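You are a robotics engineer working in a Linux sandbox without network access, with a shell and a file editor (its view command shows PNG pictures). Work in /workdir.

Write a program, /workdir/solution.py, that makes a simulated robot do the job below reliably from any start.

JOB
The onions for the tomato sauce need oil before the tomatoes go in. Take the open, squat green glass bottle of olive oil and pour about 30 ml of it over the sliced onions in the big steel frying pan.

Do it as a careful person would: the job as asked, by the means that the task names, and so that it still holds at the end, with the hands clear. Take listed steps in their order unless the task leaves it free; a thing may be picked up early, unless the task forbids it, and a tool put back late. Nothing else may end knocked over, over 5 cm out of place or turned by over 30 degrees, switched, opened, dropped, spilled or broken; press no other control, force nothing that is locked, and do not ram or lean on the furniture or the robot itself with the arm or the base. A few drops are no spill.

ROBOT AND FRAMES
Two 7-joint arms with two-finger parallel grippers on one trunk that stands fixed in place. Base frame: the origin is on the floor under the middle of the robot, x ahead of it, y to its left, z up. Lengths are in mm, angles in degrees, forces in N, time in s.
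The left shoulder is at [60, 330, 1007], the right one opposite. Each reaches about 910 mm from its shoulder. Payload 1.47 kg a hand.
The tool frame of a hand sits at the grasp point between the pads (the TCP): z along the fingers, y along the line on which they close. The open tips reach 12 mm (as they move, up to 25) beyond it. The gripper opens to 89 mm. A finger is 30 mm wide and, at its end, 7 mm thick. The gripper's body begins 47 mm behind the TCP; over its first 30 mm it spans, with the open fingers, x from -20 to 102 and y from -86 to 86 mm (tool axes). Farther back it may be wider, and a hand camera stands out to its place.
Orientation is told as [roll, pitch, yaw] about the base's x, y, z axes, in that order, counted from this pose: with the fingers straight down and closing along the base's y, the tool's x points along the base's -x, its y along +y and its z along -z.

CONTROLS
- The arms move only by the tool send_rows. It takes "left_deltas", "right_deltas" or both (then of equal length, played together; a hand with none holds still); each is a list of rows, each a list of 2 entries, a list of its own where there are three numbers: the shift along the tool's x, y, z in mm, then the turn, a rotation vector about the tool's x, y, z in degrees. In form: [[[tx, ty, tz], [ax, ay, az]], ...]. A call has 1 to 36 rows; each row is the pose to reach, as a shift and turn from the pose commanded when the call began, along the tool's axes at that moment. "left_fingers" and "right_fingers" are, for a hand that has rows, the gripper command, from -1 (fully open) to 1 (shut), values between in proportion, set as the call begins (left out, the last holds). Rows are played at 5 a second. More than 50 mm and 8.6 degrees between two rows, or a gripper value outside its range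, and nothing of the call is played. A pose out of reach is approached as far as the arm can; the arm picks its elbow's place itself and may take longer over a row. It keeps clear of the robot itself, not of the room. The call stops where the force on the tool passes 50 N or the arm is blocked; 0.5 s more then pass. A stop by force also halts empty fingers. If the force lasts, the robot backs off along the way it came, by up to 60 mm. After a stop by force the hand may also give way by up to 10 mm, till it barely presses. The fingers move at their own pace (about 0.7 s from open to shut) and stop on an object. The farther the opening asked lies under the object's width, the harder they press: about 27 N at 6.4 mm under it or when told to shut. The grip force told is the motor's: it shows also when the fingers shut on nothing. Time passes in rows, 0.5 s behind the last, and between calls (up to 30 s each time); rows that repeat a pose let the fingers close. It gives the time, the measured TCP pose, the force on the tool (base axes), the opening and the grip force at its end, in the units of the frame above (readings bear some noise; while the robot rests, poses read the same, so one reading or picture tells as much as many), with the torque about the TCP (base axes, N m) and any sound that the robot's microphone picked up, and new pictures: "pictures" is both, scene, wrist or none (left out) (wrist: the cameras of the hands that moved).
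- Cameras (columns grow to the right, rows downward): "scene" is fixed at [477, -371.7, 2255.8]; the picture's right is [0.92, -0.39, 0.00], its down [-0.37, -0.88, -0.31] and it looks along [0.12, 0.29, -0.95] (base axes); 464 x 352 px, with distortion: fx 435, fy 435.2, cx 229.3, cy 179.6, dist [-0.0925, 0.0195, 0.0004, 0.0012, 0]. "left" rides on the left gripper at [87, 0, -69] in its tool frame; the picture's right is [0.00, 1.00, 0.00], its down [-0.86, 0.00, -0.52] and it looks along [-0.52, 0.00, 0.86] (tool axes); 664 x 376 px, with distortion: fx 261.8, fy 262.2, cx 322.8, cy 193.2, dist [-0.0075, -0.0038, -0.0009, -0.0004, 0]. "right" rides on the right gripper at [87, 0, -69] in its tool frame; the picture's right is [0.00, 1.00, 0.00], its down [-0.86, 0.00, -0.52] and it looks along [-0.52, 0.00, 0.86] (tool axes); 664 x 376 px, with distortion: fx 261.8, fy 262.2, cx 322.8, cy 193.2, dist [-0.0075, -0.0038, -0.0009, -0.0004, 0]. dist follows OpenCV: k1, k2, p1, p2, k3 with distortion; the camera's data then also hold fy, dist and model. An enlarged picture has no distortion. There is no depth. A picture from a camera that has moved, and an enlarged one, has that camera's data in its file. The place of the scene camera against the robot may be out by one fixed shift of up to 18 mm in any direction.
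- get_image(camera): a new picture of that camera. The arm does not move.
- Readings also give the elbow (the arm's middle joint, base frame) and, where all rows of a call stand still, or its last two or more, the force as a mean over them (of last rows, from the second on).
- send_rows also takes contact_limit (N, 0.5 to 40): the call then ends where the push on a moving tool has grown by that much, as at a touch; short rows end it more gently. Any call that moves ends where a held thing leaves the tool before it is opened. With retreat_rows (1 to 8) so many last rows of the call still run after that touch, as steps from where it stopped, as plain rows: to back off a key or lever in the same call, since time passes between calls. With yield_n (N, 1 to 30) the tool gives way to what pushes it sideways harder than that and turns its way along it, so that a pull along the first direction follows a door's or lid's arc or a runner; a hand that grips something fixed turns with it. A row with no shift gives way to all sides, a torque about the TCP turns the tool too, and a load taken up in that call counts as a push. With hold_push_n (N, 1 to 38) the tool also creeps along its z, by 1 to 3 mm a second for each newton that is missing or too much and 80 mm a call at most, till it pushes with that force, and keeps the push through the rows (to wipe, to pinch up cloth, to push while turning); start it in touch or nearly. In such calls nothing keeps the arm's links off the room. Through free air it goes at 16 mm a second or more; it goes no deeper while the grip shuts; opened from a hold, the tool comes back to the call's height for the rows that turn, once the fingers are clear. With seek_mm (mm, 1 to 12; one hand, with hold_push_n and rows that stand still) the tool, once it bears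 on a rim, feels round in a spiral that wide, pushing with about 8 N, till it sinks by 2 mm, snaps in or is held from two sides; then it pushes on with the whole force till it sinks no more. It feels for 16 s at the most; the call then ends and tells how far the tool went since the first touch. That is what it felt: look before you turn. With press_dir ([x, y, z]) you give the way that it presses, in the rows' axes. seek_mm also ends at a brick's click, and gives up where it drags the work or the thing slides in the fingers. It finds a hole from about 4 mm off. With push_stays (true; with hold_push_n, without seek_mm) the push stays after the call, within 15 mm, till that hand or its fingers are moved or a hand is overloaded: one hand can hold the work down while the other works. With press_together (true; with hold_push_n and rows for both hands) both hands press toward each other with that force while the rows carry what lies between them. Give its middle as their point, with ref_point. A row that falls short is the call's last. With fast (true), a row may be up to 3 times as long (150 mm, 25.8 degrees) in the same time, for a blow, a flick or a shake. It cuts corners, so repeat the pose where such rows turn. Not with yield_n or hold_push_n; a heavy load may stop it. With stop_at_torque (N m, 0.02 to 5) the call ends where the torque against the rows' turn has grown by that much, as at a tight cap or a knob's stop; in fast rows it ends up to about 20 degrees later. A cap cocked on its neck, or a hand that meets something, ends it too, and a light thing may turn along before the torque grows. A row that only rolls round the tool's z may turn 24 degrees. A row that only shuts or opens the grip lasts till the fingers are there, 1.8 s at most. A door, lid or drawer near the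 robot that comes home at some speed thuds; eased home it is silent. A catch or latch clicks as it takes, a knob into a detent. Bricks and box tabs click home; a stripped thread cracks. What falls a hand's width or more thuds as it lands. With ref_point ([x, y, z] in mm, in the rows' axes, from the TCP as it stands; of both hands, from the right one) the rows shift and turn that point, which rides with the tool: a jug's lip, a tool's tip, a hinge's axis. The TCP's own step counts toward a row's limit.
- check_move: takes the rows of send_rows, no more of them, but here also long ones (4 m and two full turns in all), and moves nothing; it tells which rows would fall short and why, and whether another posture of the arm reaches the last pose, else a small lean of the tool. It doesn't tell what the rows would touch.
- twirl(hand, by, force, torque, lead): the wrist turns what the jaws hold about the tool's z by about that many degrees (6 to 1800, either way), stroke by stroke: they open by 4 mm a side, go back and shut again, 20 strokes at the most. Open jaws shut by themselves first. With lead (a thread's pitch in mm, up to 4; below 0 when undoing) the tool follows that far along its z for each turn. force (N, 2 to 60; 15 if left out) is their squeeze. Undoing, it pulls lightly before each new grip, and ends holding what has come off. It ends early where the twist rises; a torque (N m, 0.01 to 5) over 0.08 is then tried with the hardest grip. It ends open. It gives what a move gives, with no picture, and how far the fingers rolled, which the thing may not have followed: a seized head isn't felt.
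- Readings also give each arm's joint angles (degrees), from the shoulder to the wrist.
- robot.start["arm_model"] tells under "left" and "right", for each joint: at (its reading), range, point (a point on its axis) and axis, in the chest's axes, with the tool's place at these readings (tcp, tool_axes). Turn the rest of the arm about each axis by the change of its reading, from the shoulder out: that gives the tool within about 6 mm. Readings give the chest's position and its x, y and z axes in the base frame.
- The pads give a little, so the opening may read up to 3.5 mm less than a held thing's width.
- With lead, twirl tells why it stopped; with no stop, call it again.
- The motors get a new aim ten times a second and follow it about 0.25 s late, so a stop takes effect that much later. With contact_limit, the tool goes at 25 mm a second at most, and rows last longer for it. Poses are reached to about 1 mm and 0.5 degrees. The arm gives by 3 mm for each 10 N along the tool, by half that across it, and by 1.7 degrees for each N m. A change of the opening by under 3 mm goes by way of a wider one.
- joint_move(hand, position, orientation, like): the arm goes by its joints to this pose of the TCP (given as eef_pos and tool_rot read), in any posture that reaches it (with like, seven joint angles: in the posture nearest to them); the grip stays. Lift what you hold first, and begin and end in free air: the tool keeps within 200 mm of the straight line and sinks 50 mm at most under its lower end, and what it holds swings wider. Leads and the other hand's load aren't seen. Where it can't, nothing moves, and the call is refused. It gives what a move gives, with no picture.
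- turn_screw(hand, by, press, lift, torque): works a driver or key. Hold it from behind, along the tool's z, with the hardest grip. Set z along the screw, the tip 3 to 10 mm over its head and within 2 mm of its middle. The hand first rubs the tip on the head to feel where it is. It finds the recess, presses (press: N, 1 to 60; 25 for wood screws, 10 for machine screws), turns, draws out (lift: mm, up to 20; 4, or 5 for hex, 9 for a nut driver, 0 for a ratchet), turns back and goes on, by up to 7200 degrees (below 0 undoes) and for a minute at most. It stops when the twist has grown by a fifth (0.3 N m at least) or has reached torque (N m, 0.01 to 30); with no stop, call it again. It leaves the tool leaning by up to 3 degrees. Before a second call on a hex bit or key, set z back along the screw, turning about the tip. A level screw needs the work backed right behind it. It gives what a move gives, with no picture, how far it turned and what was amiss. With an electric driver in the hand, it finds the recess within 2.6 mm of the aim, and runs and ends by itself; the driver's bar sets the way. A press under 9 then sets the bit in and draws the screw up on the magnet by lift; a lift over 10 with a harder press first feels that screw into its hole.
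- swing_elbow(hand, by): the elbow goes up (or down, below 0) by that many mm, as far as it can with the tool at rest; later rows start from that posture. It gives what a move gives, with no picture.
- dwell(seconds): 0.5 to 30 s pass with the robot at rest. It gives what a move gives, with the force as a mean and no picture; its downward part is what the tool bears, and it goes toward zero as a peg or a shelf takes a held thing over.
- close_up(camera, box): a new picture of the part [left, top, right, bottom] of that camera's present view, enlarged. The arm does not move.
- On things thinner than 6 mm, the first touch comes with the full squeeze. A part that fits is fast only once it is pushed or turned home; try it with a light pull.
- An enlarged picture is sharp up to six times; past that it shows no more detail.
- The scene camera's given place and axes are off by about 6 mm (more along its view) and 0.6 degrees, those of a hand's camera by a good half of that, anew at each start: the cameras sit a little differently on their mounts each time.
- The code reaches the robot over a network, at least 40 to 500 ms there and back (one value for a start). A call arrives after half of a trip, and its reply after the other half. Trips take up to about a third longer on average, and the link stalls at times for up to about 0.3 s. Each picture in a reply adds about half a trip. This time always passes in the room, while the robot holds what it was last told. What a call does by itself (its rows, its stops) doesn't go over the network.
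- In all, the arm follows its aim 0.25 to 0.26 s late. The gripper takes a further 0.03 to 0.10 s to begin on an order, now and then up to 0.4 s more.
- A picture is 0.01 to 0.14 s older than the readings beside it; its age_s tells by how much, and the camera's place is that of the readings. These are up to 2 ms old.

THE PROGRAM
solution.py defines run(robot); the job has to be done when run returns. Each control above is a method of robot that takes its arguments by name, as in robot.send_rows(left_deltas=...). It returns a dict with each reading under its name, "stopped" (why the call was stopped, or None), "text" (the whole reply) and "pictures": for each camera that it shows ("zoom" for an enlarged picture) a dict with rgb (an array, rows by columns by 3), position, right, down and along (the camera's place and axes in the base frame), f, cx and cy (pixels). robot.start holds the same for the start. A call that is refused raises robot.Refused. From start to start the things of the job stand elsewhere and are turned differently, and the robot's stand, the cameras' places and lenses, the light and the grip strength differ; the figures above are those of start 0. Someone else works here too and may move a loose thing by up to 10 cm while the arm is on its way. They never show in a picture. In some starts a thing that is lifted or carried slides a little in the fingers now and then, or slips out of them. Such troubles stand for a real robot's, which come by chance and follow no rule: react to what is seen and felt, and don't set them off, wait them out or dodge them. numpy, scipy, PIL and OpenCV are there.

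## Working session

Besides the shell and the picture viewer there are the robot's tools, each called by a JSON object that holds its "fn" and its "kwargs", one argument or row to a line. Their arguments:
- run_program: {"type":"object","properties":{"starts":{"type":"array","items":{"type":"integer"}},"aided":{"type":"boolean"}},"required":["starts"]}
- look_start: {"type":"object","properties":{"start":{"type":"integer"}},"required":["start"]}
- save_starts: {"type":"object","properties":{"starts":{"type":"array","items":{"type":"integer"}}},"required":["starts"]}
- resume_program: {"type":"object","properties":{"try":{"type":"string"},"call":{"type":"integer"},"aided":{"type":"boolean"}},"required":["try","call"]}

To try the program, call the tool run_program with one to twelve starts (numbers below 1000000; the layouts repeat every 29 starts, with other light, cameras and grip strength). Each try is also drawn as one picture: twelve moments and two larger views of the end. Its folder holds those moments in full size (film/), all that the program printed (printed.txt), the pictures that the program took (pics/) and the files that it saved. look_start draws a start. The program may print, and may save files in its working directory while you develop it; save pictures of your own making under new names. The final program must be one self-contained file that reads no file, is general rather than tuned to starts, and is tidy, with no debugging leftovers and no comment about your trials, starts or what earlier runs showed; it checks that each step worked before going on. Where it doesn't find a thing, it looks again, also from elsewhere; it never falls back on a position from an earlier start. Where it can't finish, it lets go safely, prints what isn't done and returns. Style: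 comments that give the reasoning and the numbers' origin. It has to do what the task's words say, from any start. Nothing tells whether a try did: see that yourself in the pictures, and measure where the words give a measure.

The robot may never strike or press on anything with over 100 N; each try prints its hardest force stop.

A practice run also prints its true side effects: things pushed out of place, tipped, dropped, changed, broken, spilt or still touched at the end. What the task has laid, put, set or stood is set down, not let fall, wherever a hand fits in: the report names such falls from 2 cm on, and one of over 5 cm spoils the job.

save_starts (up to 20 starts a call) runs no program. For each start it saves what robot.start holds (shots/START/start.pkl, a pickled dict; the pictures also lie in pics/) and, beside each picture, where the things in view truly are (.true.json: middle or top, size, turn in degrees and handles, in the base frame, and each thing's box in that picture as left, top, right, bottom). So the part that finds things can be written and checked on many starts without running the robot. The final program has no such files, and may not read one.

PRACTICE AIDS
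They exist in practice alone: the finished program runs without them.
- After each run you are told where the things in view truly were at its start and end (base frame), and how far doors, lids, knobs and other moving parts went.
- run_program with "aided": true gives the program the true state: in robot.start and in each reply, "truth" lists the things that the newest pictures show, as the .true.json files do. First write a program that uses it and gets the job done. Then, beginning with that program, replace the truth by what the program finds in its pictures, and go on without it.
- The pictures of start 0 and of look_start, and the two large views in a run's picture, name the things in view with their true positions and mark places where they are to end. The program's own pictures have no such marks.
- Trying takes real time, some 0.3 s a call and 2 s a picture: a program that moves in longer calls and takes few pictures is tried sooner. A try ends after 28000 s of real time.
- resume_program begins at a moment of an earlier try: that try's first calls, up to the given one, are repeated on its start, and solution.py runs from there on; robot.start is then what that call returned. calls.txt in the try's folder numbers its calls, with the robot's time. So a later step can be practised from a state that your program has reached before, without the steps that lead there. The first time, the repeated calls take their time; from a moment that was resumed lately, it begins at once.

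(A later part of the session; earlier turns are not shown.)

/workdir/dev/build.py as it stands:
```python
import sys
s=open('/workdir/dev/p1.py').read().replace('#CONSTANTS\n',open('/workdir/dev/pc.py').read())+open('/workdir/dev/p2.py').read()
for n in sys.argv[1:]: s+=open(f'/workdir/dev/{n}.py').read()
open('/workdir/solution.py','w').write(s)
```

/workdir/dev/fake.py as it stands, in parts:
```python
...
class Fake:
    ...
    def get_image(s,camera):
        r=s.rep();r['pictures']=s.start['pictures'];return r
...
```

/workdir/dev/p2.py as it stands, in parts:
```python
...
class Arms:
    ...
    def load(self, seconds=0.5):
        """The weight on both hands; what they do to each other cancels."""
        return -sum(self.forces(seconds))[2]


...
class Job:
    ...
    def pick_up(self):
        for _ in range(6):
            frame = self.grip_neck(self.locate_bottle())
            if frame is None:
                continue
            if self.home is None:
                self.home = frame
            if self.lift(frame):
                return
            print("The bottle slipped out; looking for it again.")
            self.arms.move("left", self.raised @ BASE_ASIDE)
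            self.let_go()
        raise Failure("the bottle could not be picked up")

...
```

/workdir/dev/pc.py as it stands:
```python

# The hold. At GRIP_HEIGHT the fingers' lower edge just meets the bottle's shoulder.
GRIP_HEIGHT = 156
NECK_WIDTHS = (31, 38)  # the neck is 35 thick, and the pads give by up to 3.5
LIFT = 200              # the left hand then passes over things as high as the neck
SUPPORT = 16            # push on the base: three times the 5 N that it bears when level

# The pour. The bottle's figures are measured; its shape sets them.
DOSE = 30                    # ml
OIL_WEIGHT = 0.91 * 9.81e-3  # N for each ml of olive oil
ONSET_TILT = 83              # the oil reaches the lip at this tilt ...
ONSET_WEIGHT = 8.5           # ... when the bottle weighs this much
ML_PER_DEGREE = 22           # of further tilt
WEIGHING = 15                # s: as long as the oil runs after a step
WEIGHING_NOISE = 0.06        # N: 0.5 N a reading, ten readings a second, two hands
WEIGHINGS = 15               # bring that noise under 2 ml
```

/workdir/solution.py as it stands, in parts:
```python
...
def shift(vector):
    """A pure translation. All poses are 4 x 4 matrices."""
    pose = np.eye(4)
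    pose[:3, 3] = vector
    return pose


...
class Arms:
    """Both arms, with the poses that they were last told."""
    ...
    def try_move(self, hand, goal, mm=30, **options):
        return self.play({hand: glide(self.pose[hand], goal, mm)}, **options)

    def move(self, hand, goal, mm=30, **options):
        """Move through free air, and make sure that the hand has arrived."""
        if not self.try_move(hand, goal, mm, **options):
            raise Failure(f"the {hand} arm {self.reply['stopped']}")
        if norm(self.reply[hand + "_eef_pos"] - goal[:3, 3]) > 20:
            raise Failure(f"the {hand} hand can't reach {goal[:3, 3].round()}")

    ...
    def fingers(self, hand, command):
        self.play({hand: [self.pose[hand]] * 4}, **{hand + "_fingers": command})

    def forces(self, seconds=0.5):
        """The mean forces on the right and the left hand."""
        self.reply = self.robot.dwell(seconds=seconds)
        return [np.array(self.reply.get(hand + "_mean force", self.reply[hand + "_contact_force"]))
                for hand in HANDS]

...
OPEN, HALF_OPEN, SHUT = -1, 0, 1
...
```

```bash
cd /workdir/runs; for d in 020_start*; do echo -n "${d#*start} "; awk '{d=$2-p;p=$2; c=substr($4,1,1); if(c=="d"&&d>10)c="W"; if(c=="s"&&d>2)c="S"; printf "%s",c}' $d/calls.txt | sed 's/WWWWWWWWWWWWWWW/#/g; s/sdW/./g'; echo; done; tail -28 020_start210/calls.txt | tr '\n' ';'; cd ../dev; python pud.py right $(ls -d ../runs/020_start* | grep -v 210)
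```

```text
203 SSgSSSSSgSgSgSSSSsSSSsdsdsdSgWSdSdsdSdSdsd#...........W..WWsd#sd#SdSdSdSdSSsssSSdsdSsSSg
204 SSgSSSSSgSgSgSSSSsSSSsdsdsdSgWSdSdSdsdSdsd#...W.....sdssd.Ws.W.W..W.s.........W.W..W.sd#sd#SsdSdSdSdSdSSsssSSdsdsdSsSSg
205 SSgSSsSSgSgSgSSSSsSSSsdsdsdSgWSdSdSdsdSd#.sd............Wsd#SdSdSdsdSdSSsssSSdsdSsSSg
206 SSgSSsSSgSgSgSSSSsSSSsdsdSgWSdSdSdsdSdsd#...........WWW.WWWWsd#.WWWWWWWWWsd#.WWsd#SdSdSdsdSdSSsssSSdsdSsSSg
207 SSgSSsSSgSgSgSSSSsSSSsdsdSgWSdSdSdsdSdsd#.......Wsd...W.WWWWsd#.WWWWWW.WWW.WWWWWW.WWWWWWWWWWWWsd#sd#sd#SdSdsdSdSdSSsSsSSdsdSsSSg
208 SSgSSsSSgSgSgSSSSsSsSgSgSgSSsSsSSSssssdsdSgWSdsdSdsdSdSdsd#...........sdsd#.WWWWWWWsd#sd#SdSdSdsdSdSSsssSSdsdSsSSg
209 SSgSSSSSgSgSgSSSSSSSSsdsdSgWSdsdSdsdSdSdsd#...........W..WWWWWsd#sd#.WWWW.WWWWWWsd#sd#SdSdSdSdSSsssSSdsdSsSSg
210 SSgSSSSSgSgSgSSSSsSsSgSgSgSSsSsSSSSsssdsdSgWSdsdSdSdsdSdsd#........W.....WWsd#.WWWWWWWWWWWWWsd#sd#SdSdSdSdSSsssSSdsdsdsdsdsds
211 SSgSSsSSgSgSgSSSSsSSSsdsdSgWSdSdSdsdSdsd#.sd.......W.....WWWWWWWWWWWWsd#SdSdsdSdSdSSsssSSdsdSsSSg
212 SSgSSSSSgSgSgSSSSsSSSsdsdSgWSdSdsdSdsdSdsd#............WWWsd#sd#SdSdsdSdSdSSsssSSdsdSsSSg
213 SSgSSsSSgSgSgSSSSsSSSsdsdsdSgWSdSdSdsdSdsd#..W..sd..W......W.W.WW.sd#SdSdsdSdSdSSsssSSdsdSsSSg
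214 SSgSSsSSgSgSgSSSSsSSSsdsdSgWSdsdSdSdsdSdsd#......sd.......WWWWWW.sd#SdSdsdSdSdSSsssSSdsdSsSSg
182 1570.5 s dwell;183 1573.7 s send_rows;184 1574.7 s dwell;185 1577.9 s send_rows;186 1579.0 s dwell;187 1582.2 s send_rows;188 1583.2 s dwell;189 1586.4 s send_rows;190 1587.4 s dwell;191 1594.8 s send_rows;192 1598.8 s send_rows;193 1600.6 s send_rows;194 1602.3 s send_rows;195 1603.5 s send_rows;196 1606.9 s send_rows;197 1609.0 s send_rows;198 1610.0 s dwell;199 1611.2 s send_rows;200 1612.3 s dwell;201 1613.4 s send_rows;202 1614.5 s dwell;203 1615.7 s send_rows;204 1616.7 s dwell;205 1617.9 s send_rows;206 1619.0 s dwell;207 1620.1 s send_rows;208 1621.2 s dwell;209 1622.3 s send_rows;start203 101cm2 ['29']
start204 103cm2 ['29']
start205 116cm2 ['29']
start206 116cm2 ['31']
start207 130cm2 ['31']
start208 144cm2 ['30']
start209 140cm2 ['35']
start211 102cm2 ['31']
start212 114cm2 ['30']
start213 124cm2 ['36']
start214 116cm2 ['28']
```

View /workdir/dev/m.png

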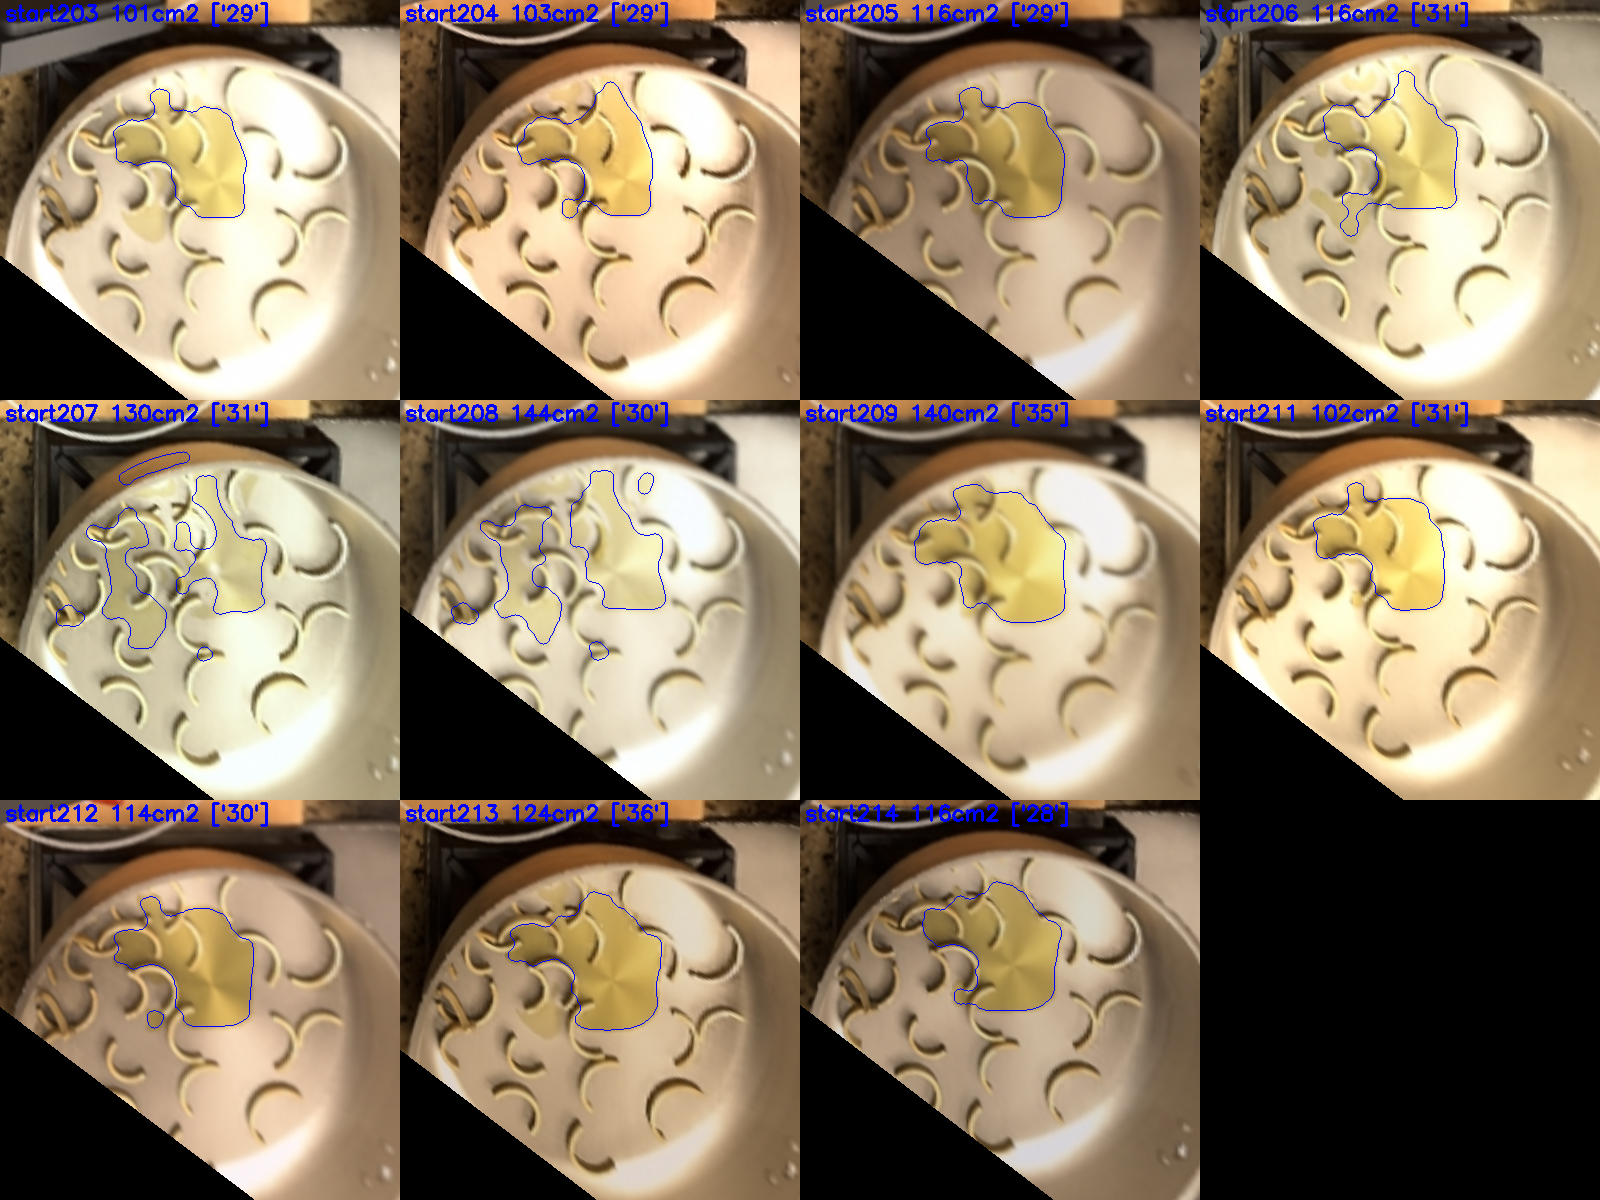

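View /workdir/runs/020_start210/film.png

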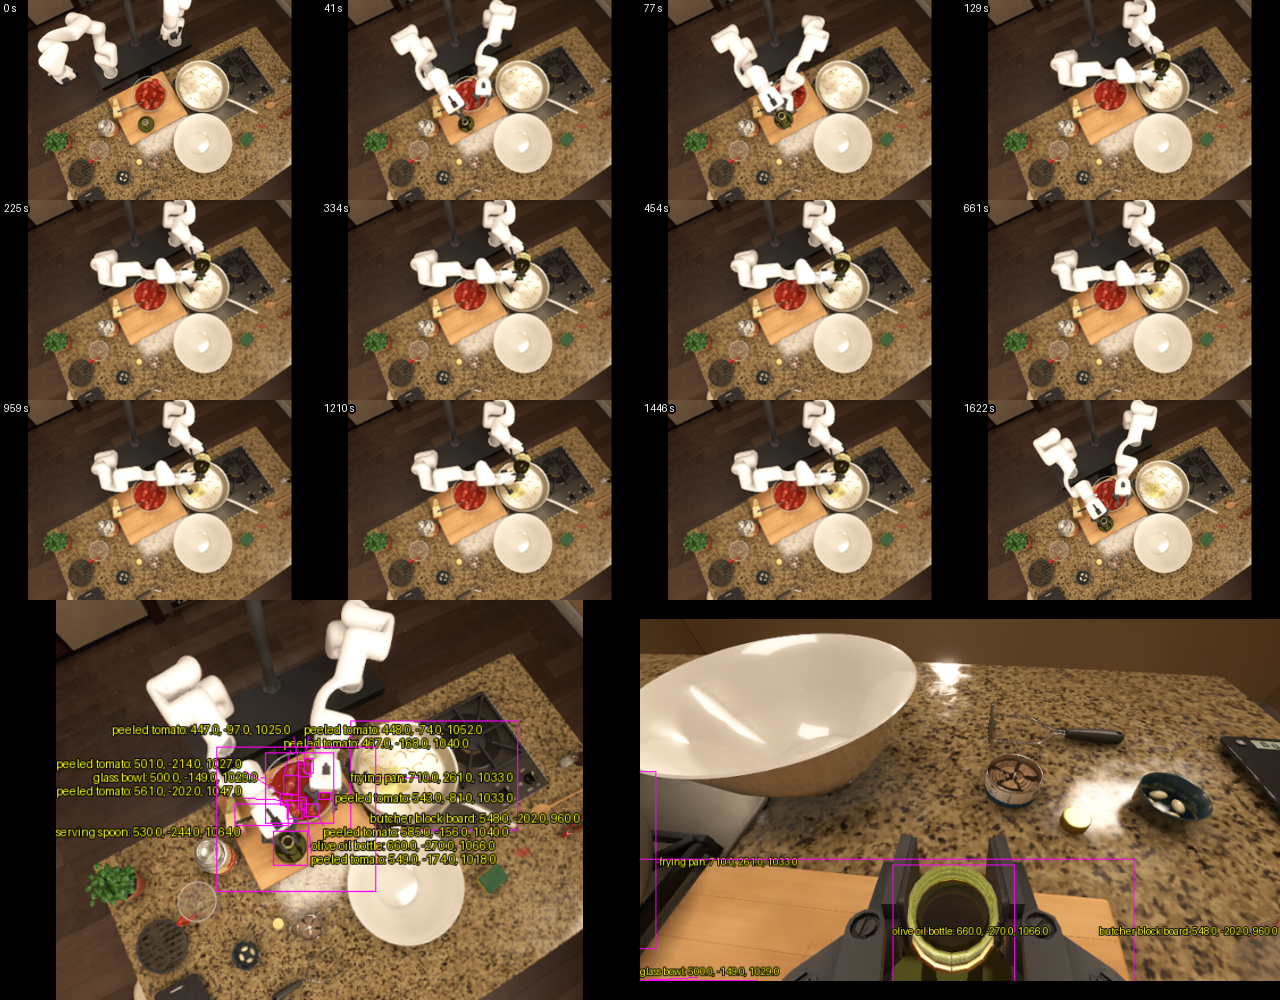

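```bash
cd /workdir/runs; python - <<'E'
import glob,numpy as np,cv2
from PIL import Image
ims=[]
for s in (207,208):
    f=sorted(glob.glob(f'020_start{s}/pics/*right.png'))[-1]
    a=cv2.resize(np.array(Image.open(f).convert('RGB'))[100:376,:260],None,fx=2.9,fy=2.9,interpolation=cv2.INTER_CUBIC)[:800]
    b=cv2.resize(np.array(Image.open(sorted(glob.glob(f'020_start{s}/film/*'))[-1]).convert('RGB')),None,fx=2,fy=2,interpolation=cv2.INTER_CUBIC)
    ims.append(np.hstack([a,b]));print(sorted(glob.glob(f'020_start{s}/film/*')))
Image.fromarray(np.vstack(ims)).save('../dev/m.png')
E
```

```text
['020_start207/film/00_0s.png', '020_start207/film/01_43s.png', '020_start207/film/02_95s.png', '020_start207/film/03_175s.png', '020_start207/film/04_270s.png', '020_start207/film/05_388s.png', '020_start207/film/06_687s.png', '020_start207/film/07_991s.png', '020_start207/film/08_1333s.png', '020_start207/film/09_1574s.png', '020_start207/film/10_1862s.png', '020_start207/film/11_2182s.png']
['020_start208/film/00_0s.png', '020_start208/film/01_38s.png', '020_start208/film/02_66s.png', '020_start208/film/03_114s.png', '020_start208/film/04_193s.png', '020_start208/film/05_255s.png', '020_start208/film/06_384s.png', '020_start208/film/07_524s.png', '020_start208/film/08_782s.png', '020_start208/film/09_1098s.png', '020_start208/film/10_1225s.png', '020_start208/film/11_1451s.png']
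```

View /workdir/dev/m.png

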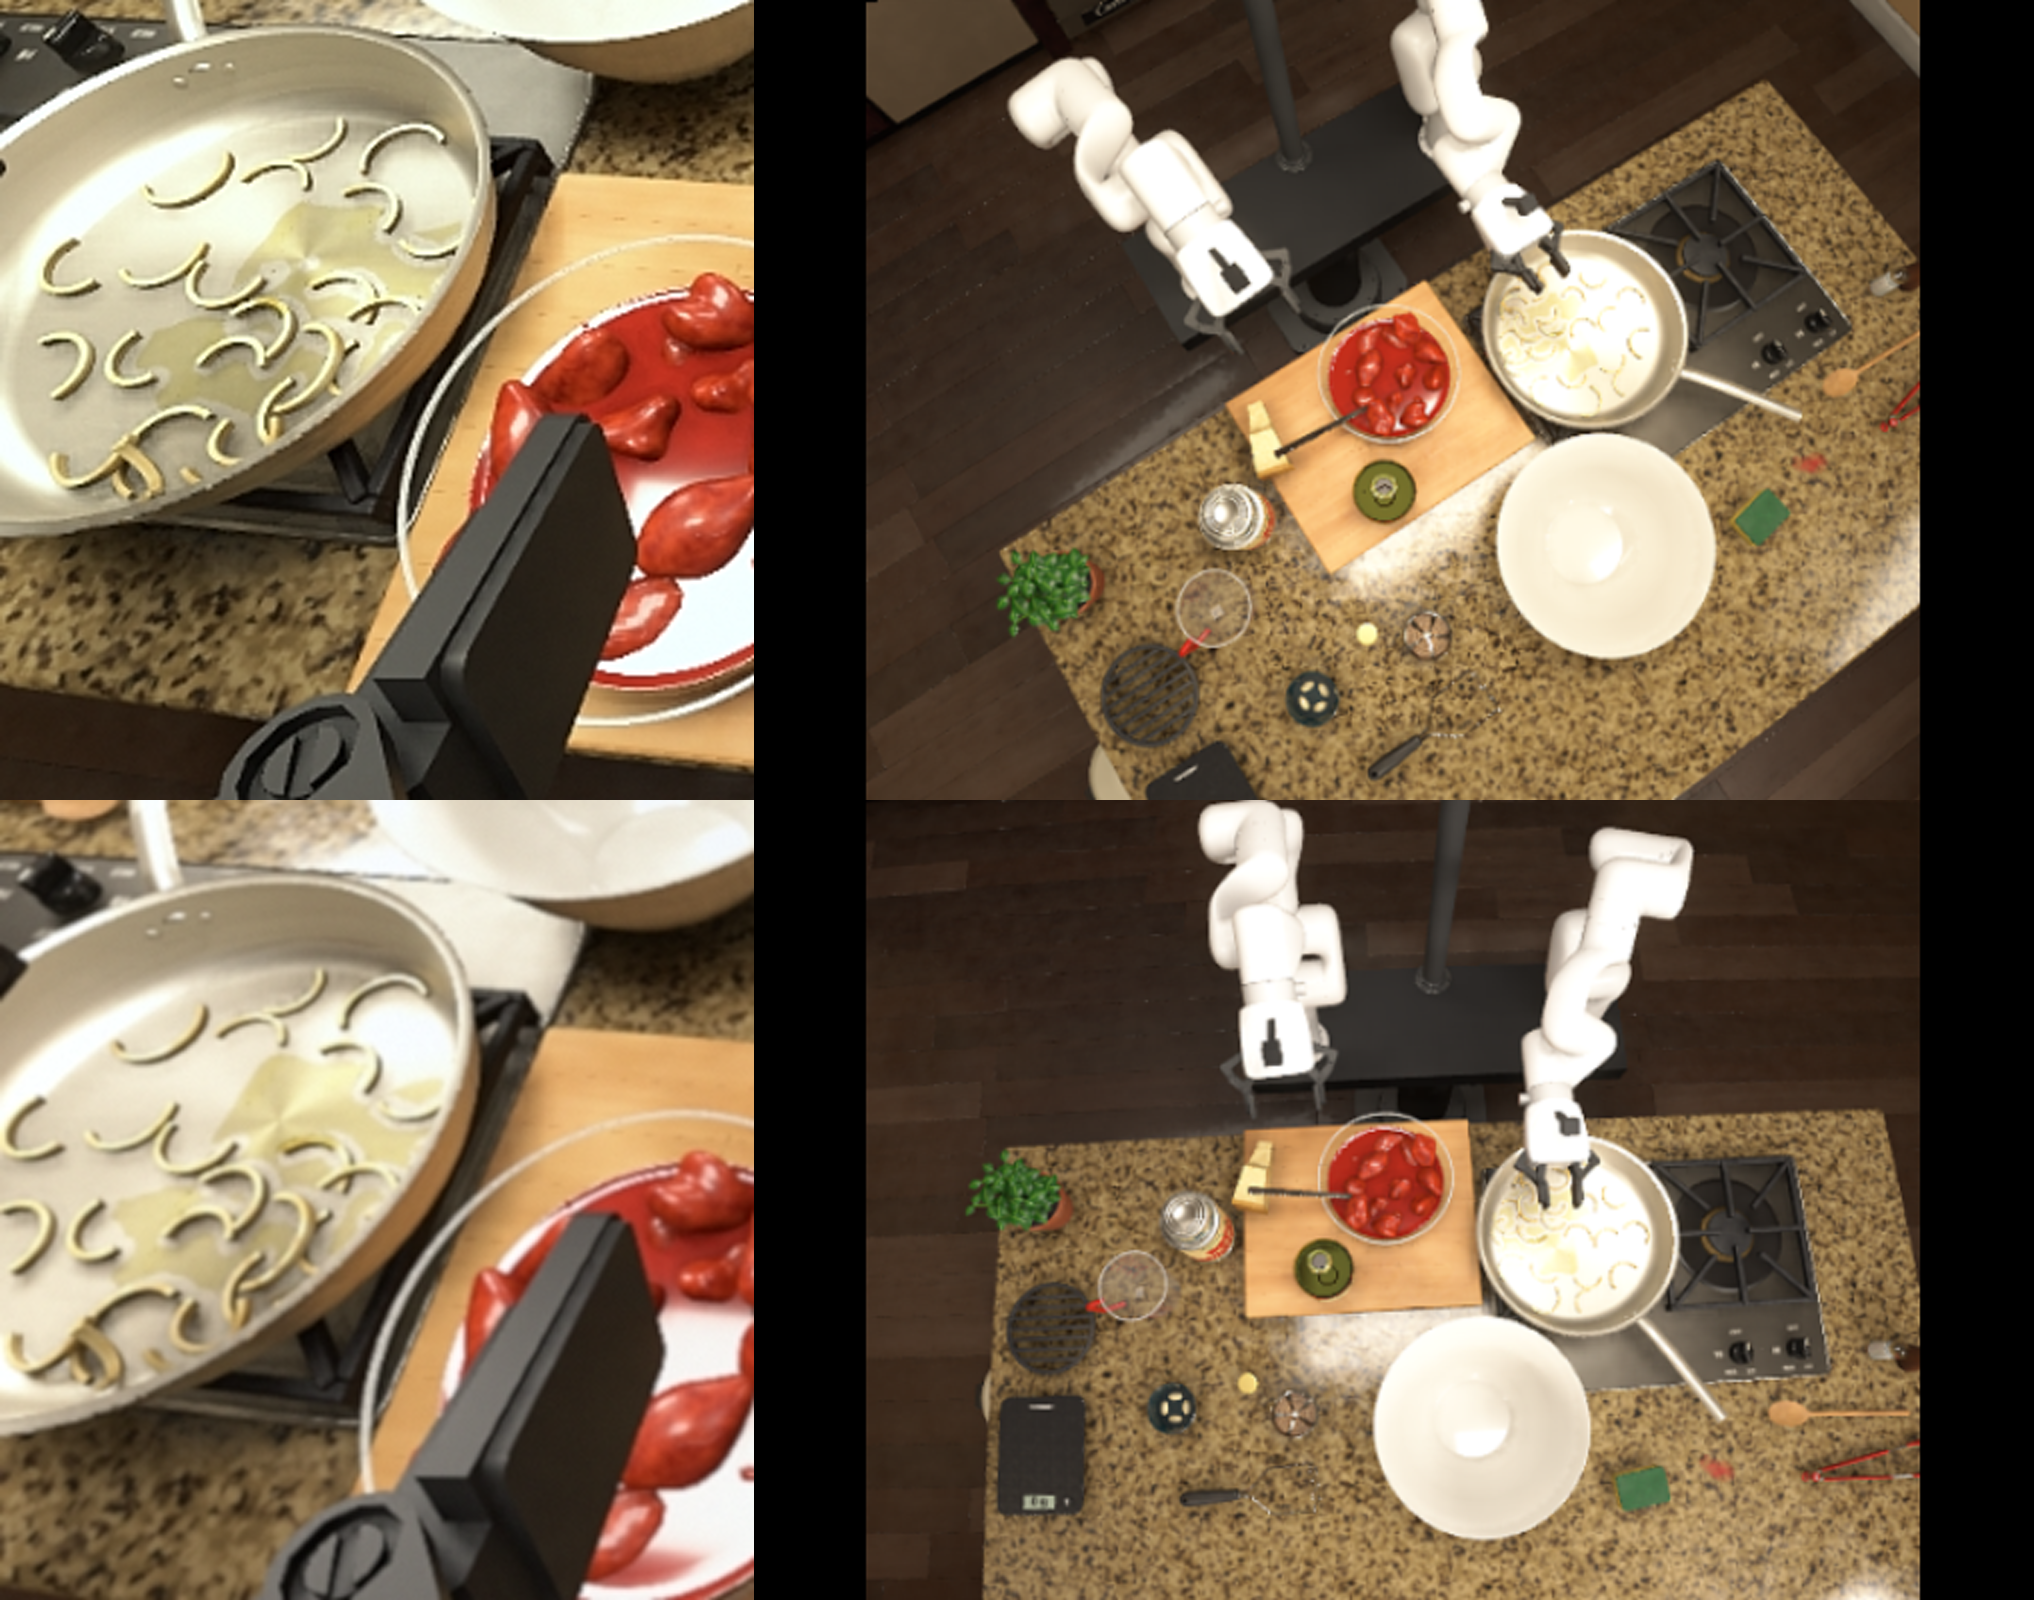

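```bash
cd /workdir/runs; python - <<'E'
import glob,numpy as np,cv2
from PIL import Image
rows=[]
for s,(x,y) in ((207,(416,165)),(208,(412,218))):
    r=[]
    for f in sorted(glob.glob(f'020_start{s}/film/*'))[6:]:
        a=cv2.resize(np.array(Image.open(f).convert('RGB'))[y-55:y+55,x-55:x+55],None,fx=3,fy=3,interpolation=cv2.INTER_CUBIC)
        a=(255*(a/255.)**2.5).astype(np.uint8)
        cv2.putText(a,f.split('/')[-1],(5,20),0,.7,(0,128,255),2);r.append(a)
    rows.append(np.hstack(r))
Image.fromarray(np.vstack(rows)).save('../dev/m.png')
E
cd ../dev; cp ../solution.py final_020.py; cat > e6.py <<'E'


def run(robot):
    arms=Arms(robot)
    def pr():
        F=arms.forces();L=arms.reply;print(L['right_eef_pos'],round(arms.pose['right'][2,3],1),F[0].round(1),L['right_torque'],L['right_width'])
    print(robot.start['stopped']);pr()
    for k in range(10):
        arms.try_move('right',shift(-1.5*Z)@arms.pose['right']);pr()
    robot.get_image(camera='right')
    arms.fingers('right',OPEN);arms.move("right", shift(65 * Z) @ arms.pose["right"] @ shift(-20 * Z))
E
python build.py e6
```

```text
(no output)
```

View /workdir/dev/m.png

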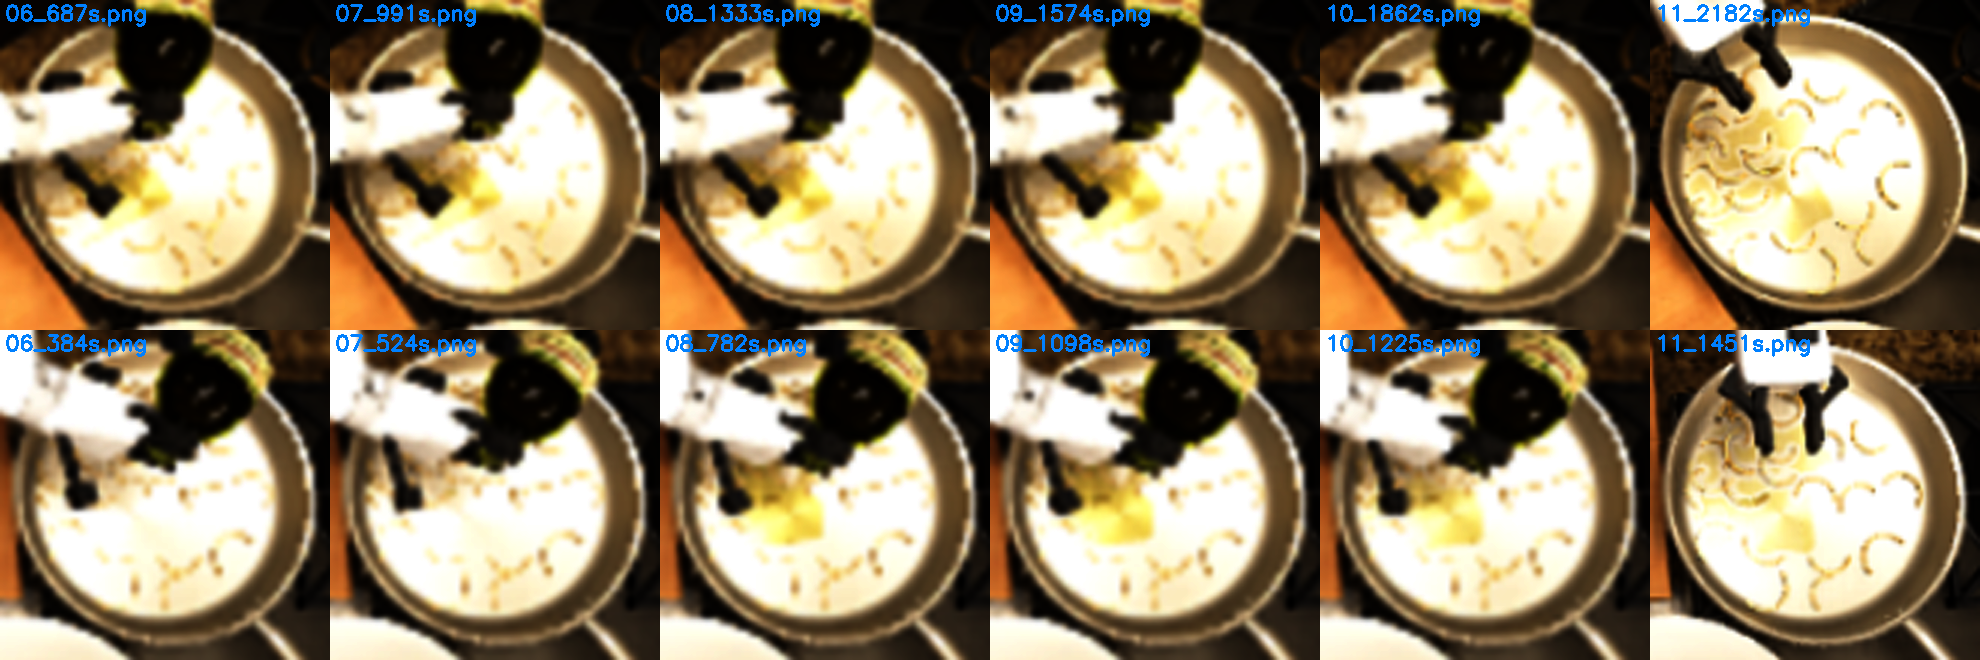

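{"fn": "resume_program", "kwargs": {
  "try": "020_start210",
  "call": 197
}}

```text
start 210: the program ran to its end; ended at 1637 s after 24 calls; force stops 0; side effects: none; picture: runs/021_start210/film.png
truly, at the start (base frame, mm): olive oil bottle middle [668.0, -268.0, 1065.0], turned 175.0 degrees; frying pan middle [710.0, 261.0, 1033.0], turned 32.0 degrees; peeled tomato middle [449.0, -74.0, 1051.0]; onion slice middle [491.0, 136.0, 997.0], turned -128.0 degrees; onion slice middle [474.0, 185.0, 1002.0], turned -130.0 degrees; onion slice middle [504.0, 131.0, 999.0], turned 179.0 degrees; peeled tomato middle [447.0, -97.0, 1024.0]; onion slice middle [479.0, 226.0, 997.0], turned -158.0 degrees; peeled tomato middle [501.0, -66.0, 1038.0]; tuna can middle [564.0, -506.0, 1103.0], turned 152.0 degrees; onion slice middle [517.0, 126.0, 993.0], turned 134.0 degrees; onion slice middle [496.0, 195.0, 993.0], turned 61.0 degrees; peeled tomato middle [424.0, -146.0, 1025.0]; parmesan chunk middle [467.0, -395.0, 1013.0], turned 166.0 degrees; onion slice middle [550.0, 99.0, 993.0], turned 128.0 degrees; onion slice middle [553.0, 121.0, 997.0], turned -85.0 degrees
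truly, at the end (base frame, mm): olive oil bottle middle [660.0, -270.0, 1065.0], turned -176.0 degrees; frying pan middle [710.0, 261.0, 1033.0], turned 32.0 degrees; peeled tomato middle [585.0, -156.0, 1040.0]; peeled tomato middle [543.0, -81.0, 1033.0]; peeled tomato middle [561.0, -202.0, 1047.0]; peeled tomato middle [520.0, -126.0, 1030.0]; peeled tomato middle [549.0, -174.0, 1018.0]; serving spoon middle [529.0, -244.0, 1064.0], turned 91.0 degrees; peeled tomato middle [501.0, -66.0, 1039.0]; glass bowl middle [500.0, -149.0, 1029.0], turned 90.0 degrees; peeled tomato middle [467.0, -168.0, 1040.0]; peeled tomato middle [500.0, -214.0, 1027.0]; peeled tomato middle [448.0, -74.0, 1052.0]; peeled tomato middle [447.0, -97.0, 1025.0]; butcher block board middle [548.0, -202.0, 960.0], turned 90.0 degrees; peeled tomato middle [452.0, -196.0, 1012.0]
stopped in row 8 (right hand): the force on the tool changed by as much as was asked; the commanded pose now lies on the row's line, as far along as the tool got
[663.2, -269.6, 1151.4] 1151.1 [-0.  -0.2 -8.2] [0.05, 0.01, 0.0] 33.9
[663.2, -269.0, 1150.1] 1149.6 [-0.   0.2 -8.3] [0.01, -0.03, 0.0] 33.9
[663.7, -269.0, 1148.1] 1148.1 [-0.1 -0.2 -7.9] [-0.01, -0.03, 0.03] 33.9
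[663.2, -268.4, 1147.3] 1146.6 [-0.   0.  -8.6] [0.01, 0.0, -0.01] 33.9
[663.4, -268.6, 1145.7] 1145.1 [-0.  -0.1 -8.4] [-0.01, -0.03, 0.0] 33.9
[663.4, -269.3, 1143.8] 1143.6 [-0.1  0.  -8.2] [0.02, -0.02, 0.06] 33.9
[663.9, -268.8, 1142.8] 1142.1 [-0.1 -0.1 -8. ] [0.0, -0.03, 0.01] 33.9
[663.8, -268.8, 1142.1] 1140.6 [ 0.  -0.6 -6.1] [-0.03, 0.05, -0.01] 33.9
[663.5, -268.5, 1142.2] 1139.1 [ 2.3 -1.2  1.2] [-0.08, 0.08, 0.07] 33.9
[663.8, -268.9, 1142.0] 1137.6 [ 2.4 -0.5  2.8] [0.04, 0.03, 0.0] 33.9
[663.8, -268.6, 1142.0] 1136.1 [ 3.  -1.3  4.7] [-0.04, 0.07, 0.03] 33.9
```

```bash
cd /workdir/dev; python - <<'E'
s=open('p2.py').read()
old='''        for _ in range(6):
            if arms.load() < 2:
'''
new='''        # A jolt can feel like the touch, so step on, over all those 35 mm if need
        # be, until three quarters of the weight are off the hand.
        for _ in range(24):
            if arms.load() < 2:
'''
assert s.count(old)==1
open('p2.py','w').write(s.replace(old,new))
E
python build.py; timeout 500 python fake.py "[[718,-268,980],[720,-350,980]]" | tail -4; diff final_020.py ../solution.py
```

```text
Poured about 28 ml of oil.
[718, -268, 980] true 26.4 t 1326 ik 0.0
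Poured about 28 ml of oil.
[720, -350, 980] true 26.0 t 1235 ik 0.0
666c666,668
<         for _ in range(6):
---
>         # A jolt can feel like the touch, so step on, over all those 35 mm if need
>         # be, until three quarters of the weight are off the hand.
>         for _ in range(24):
```

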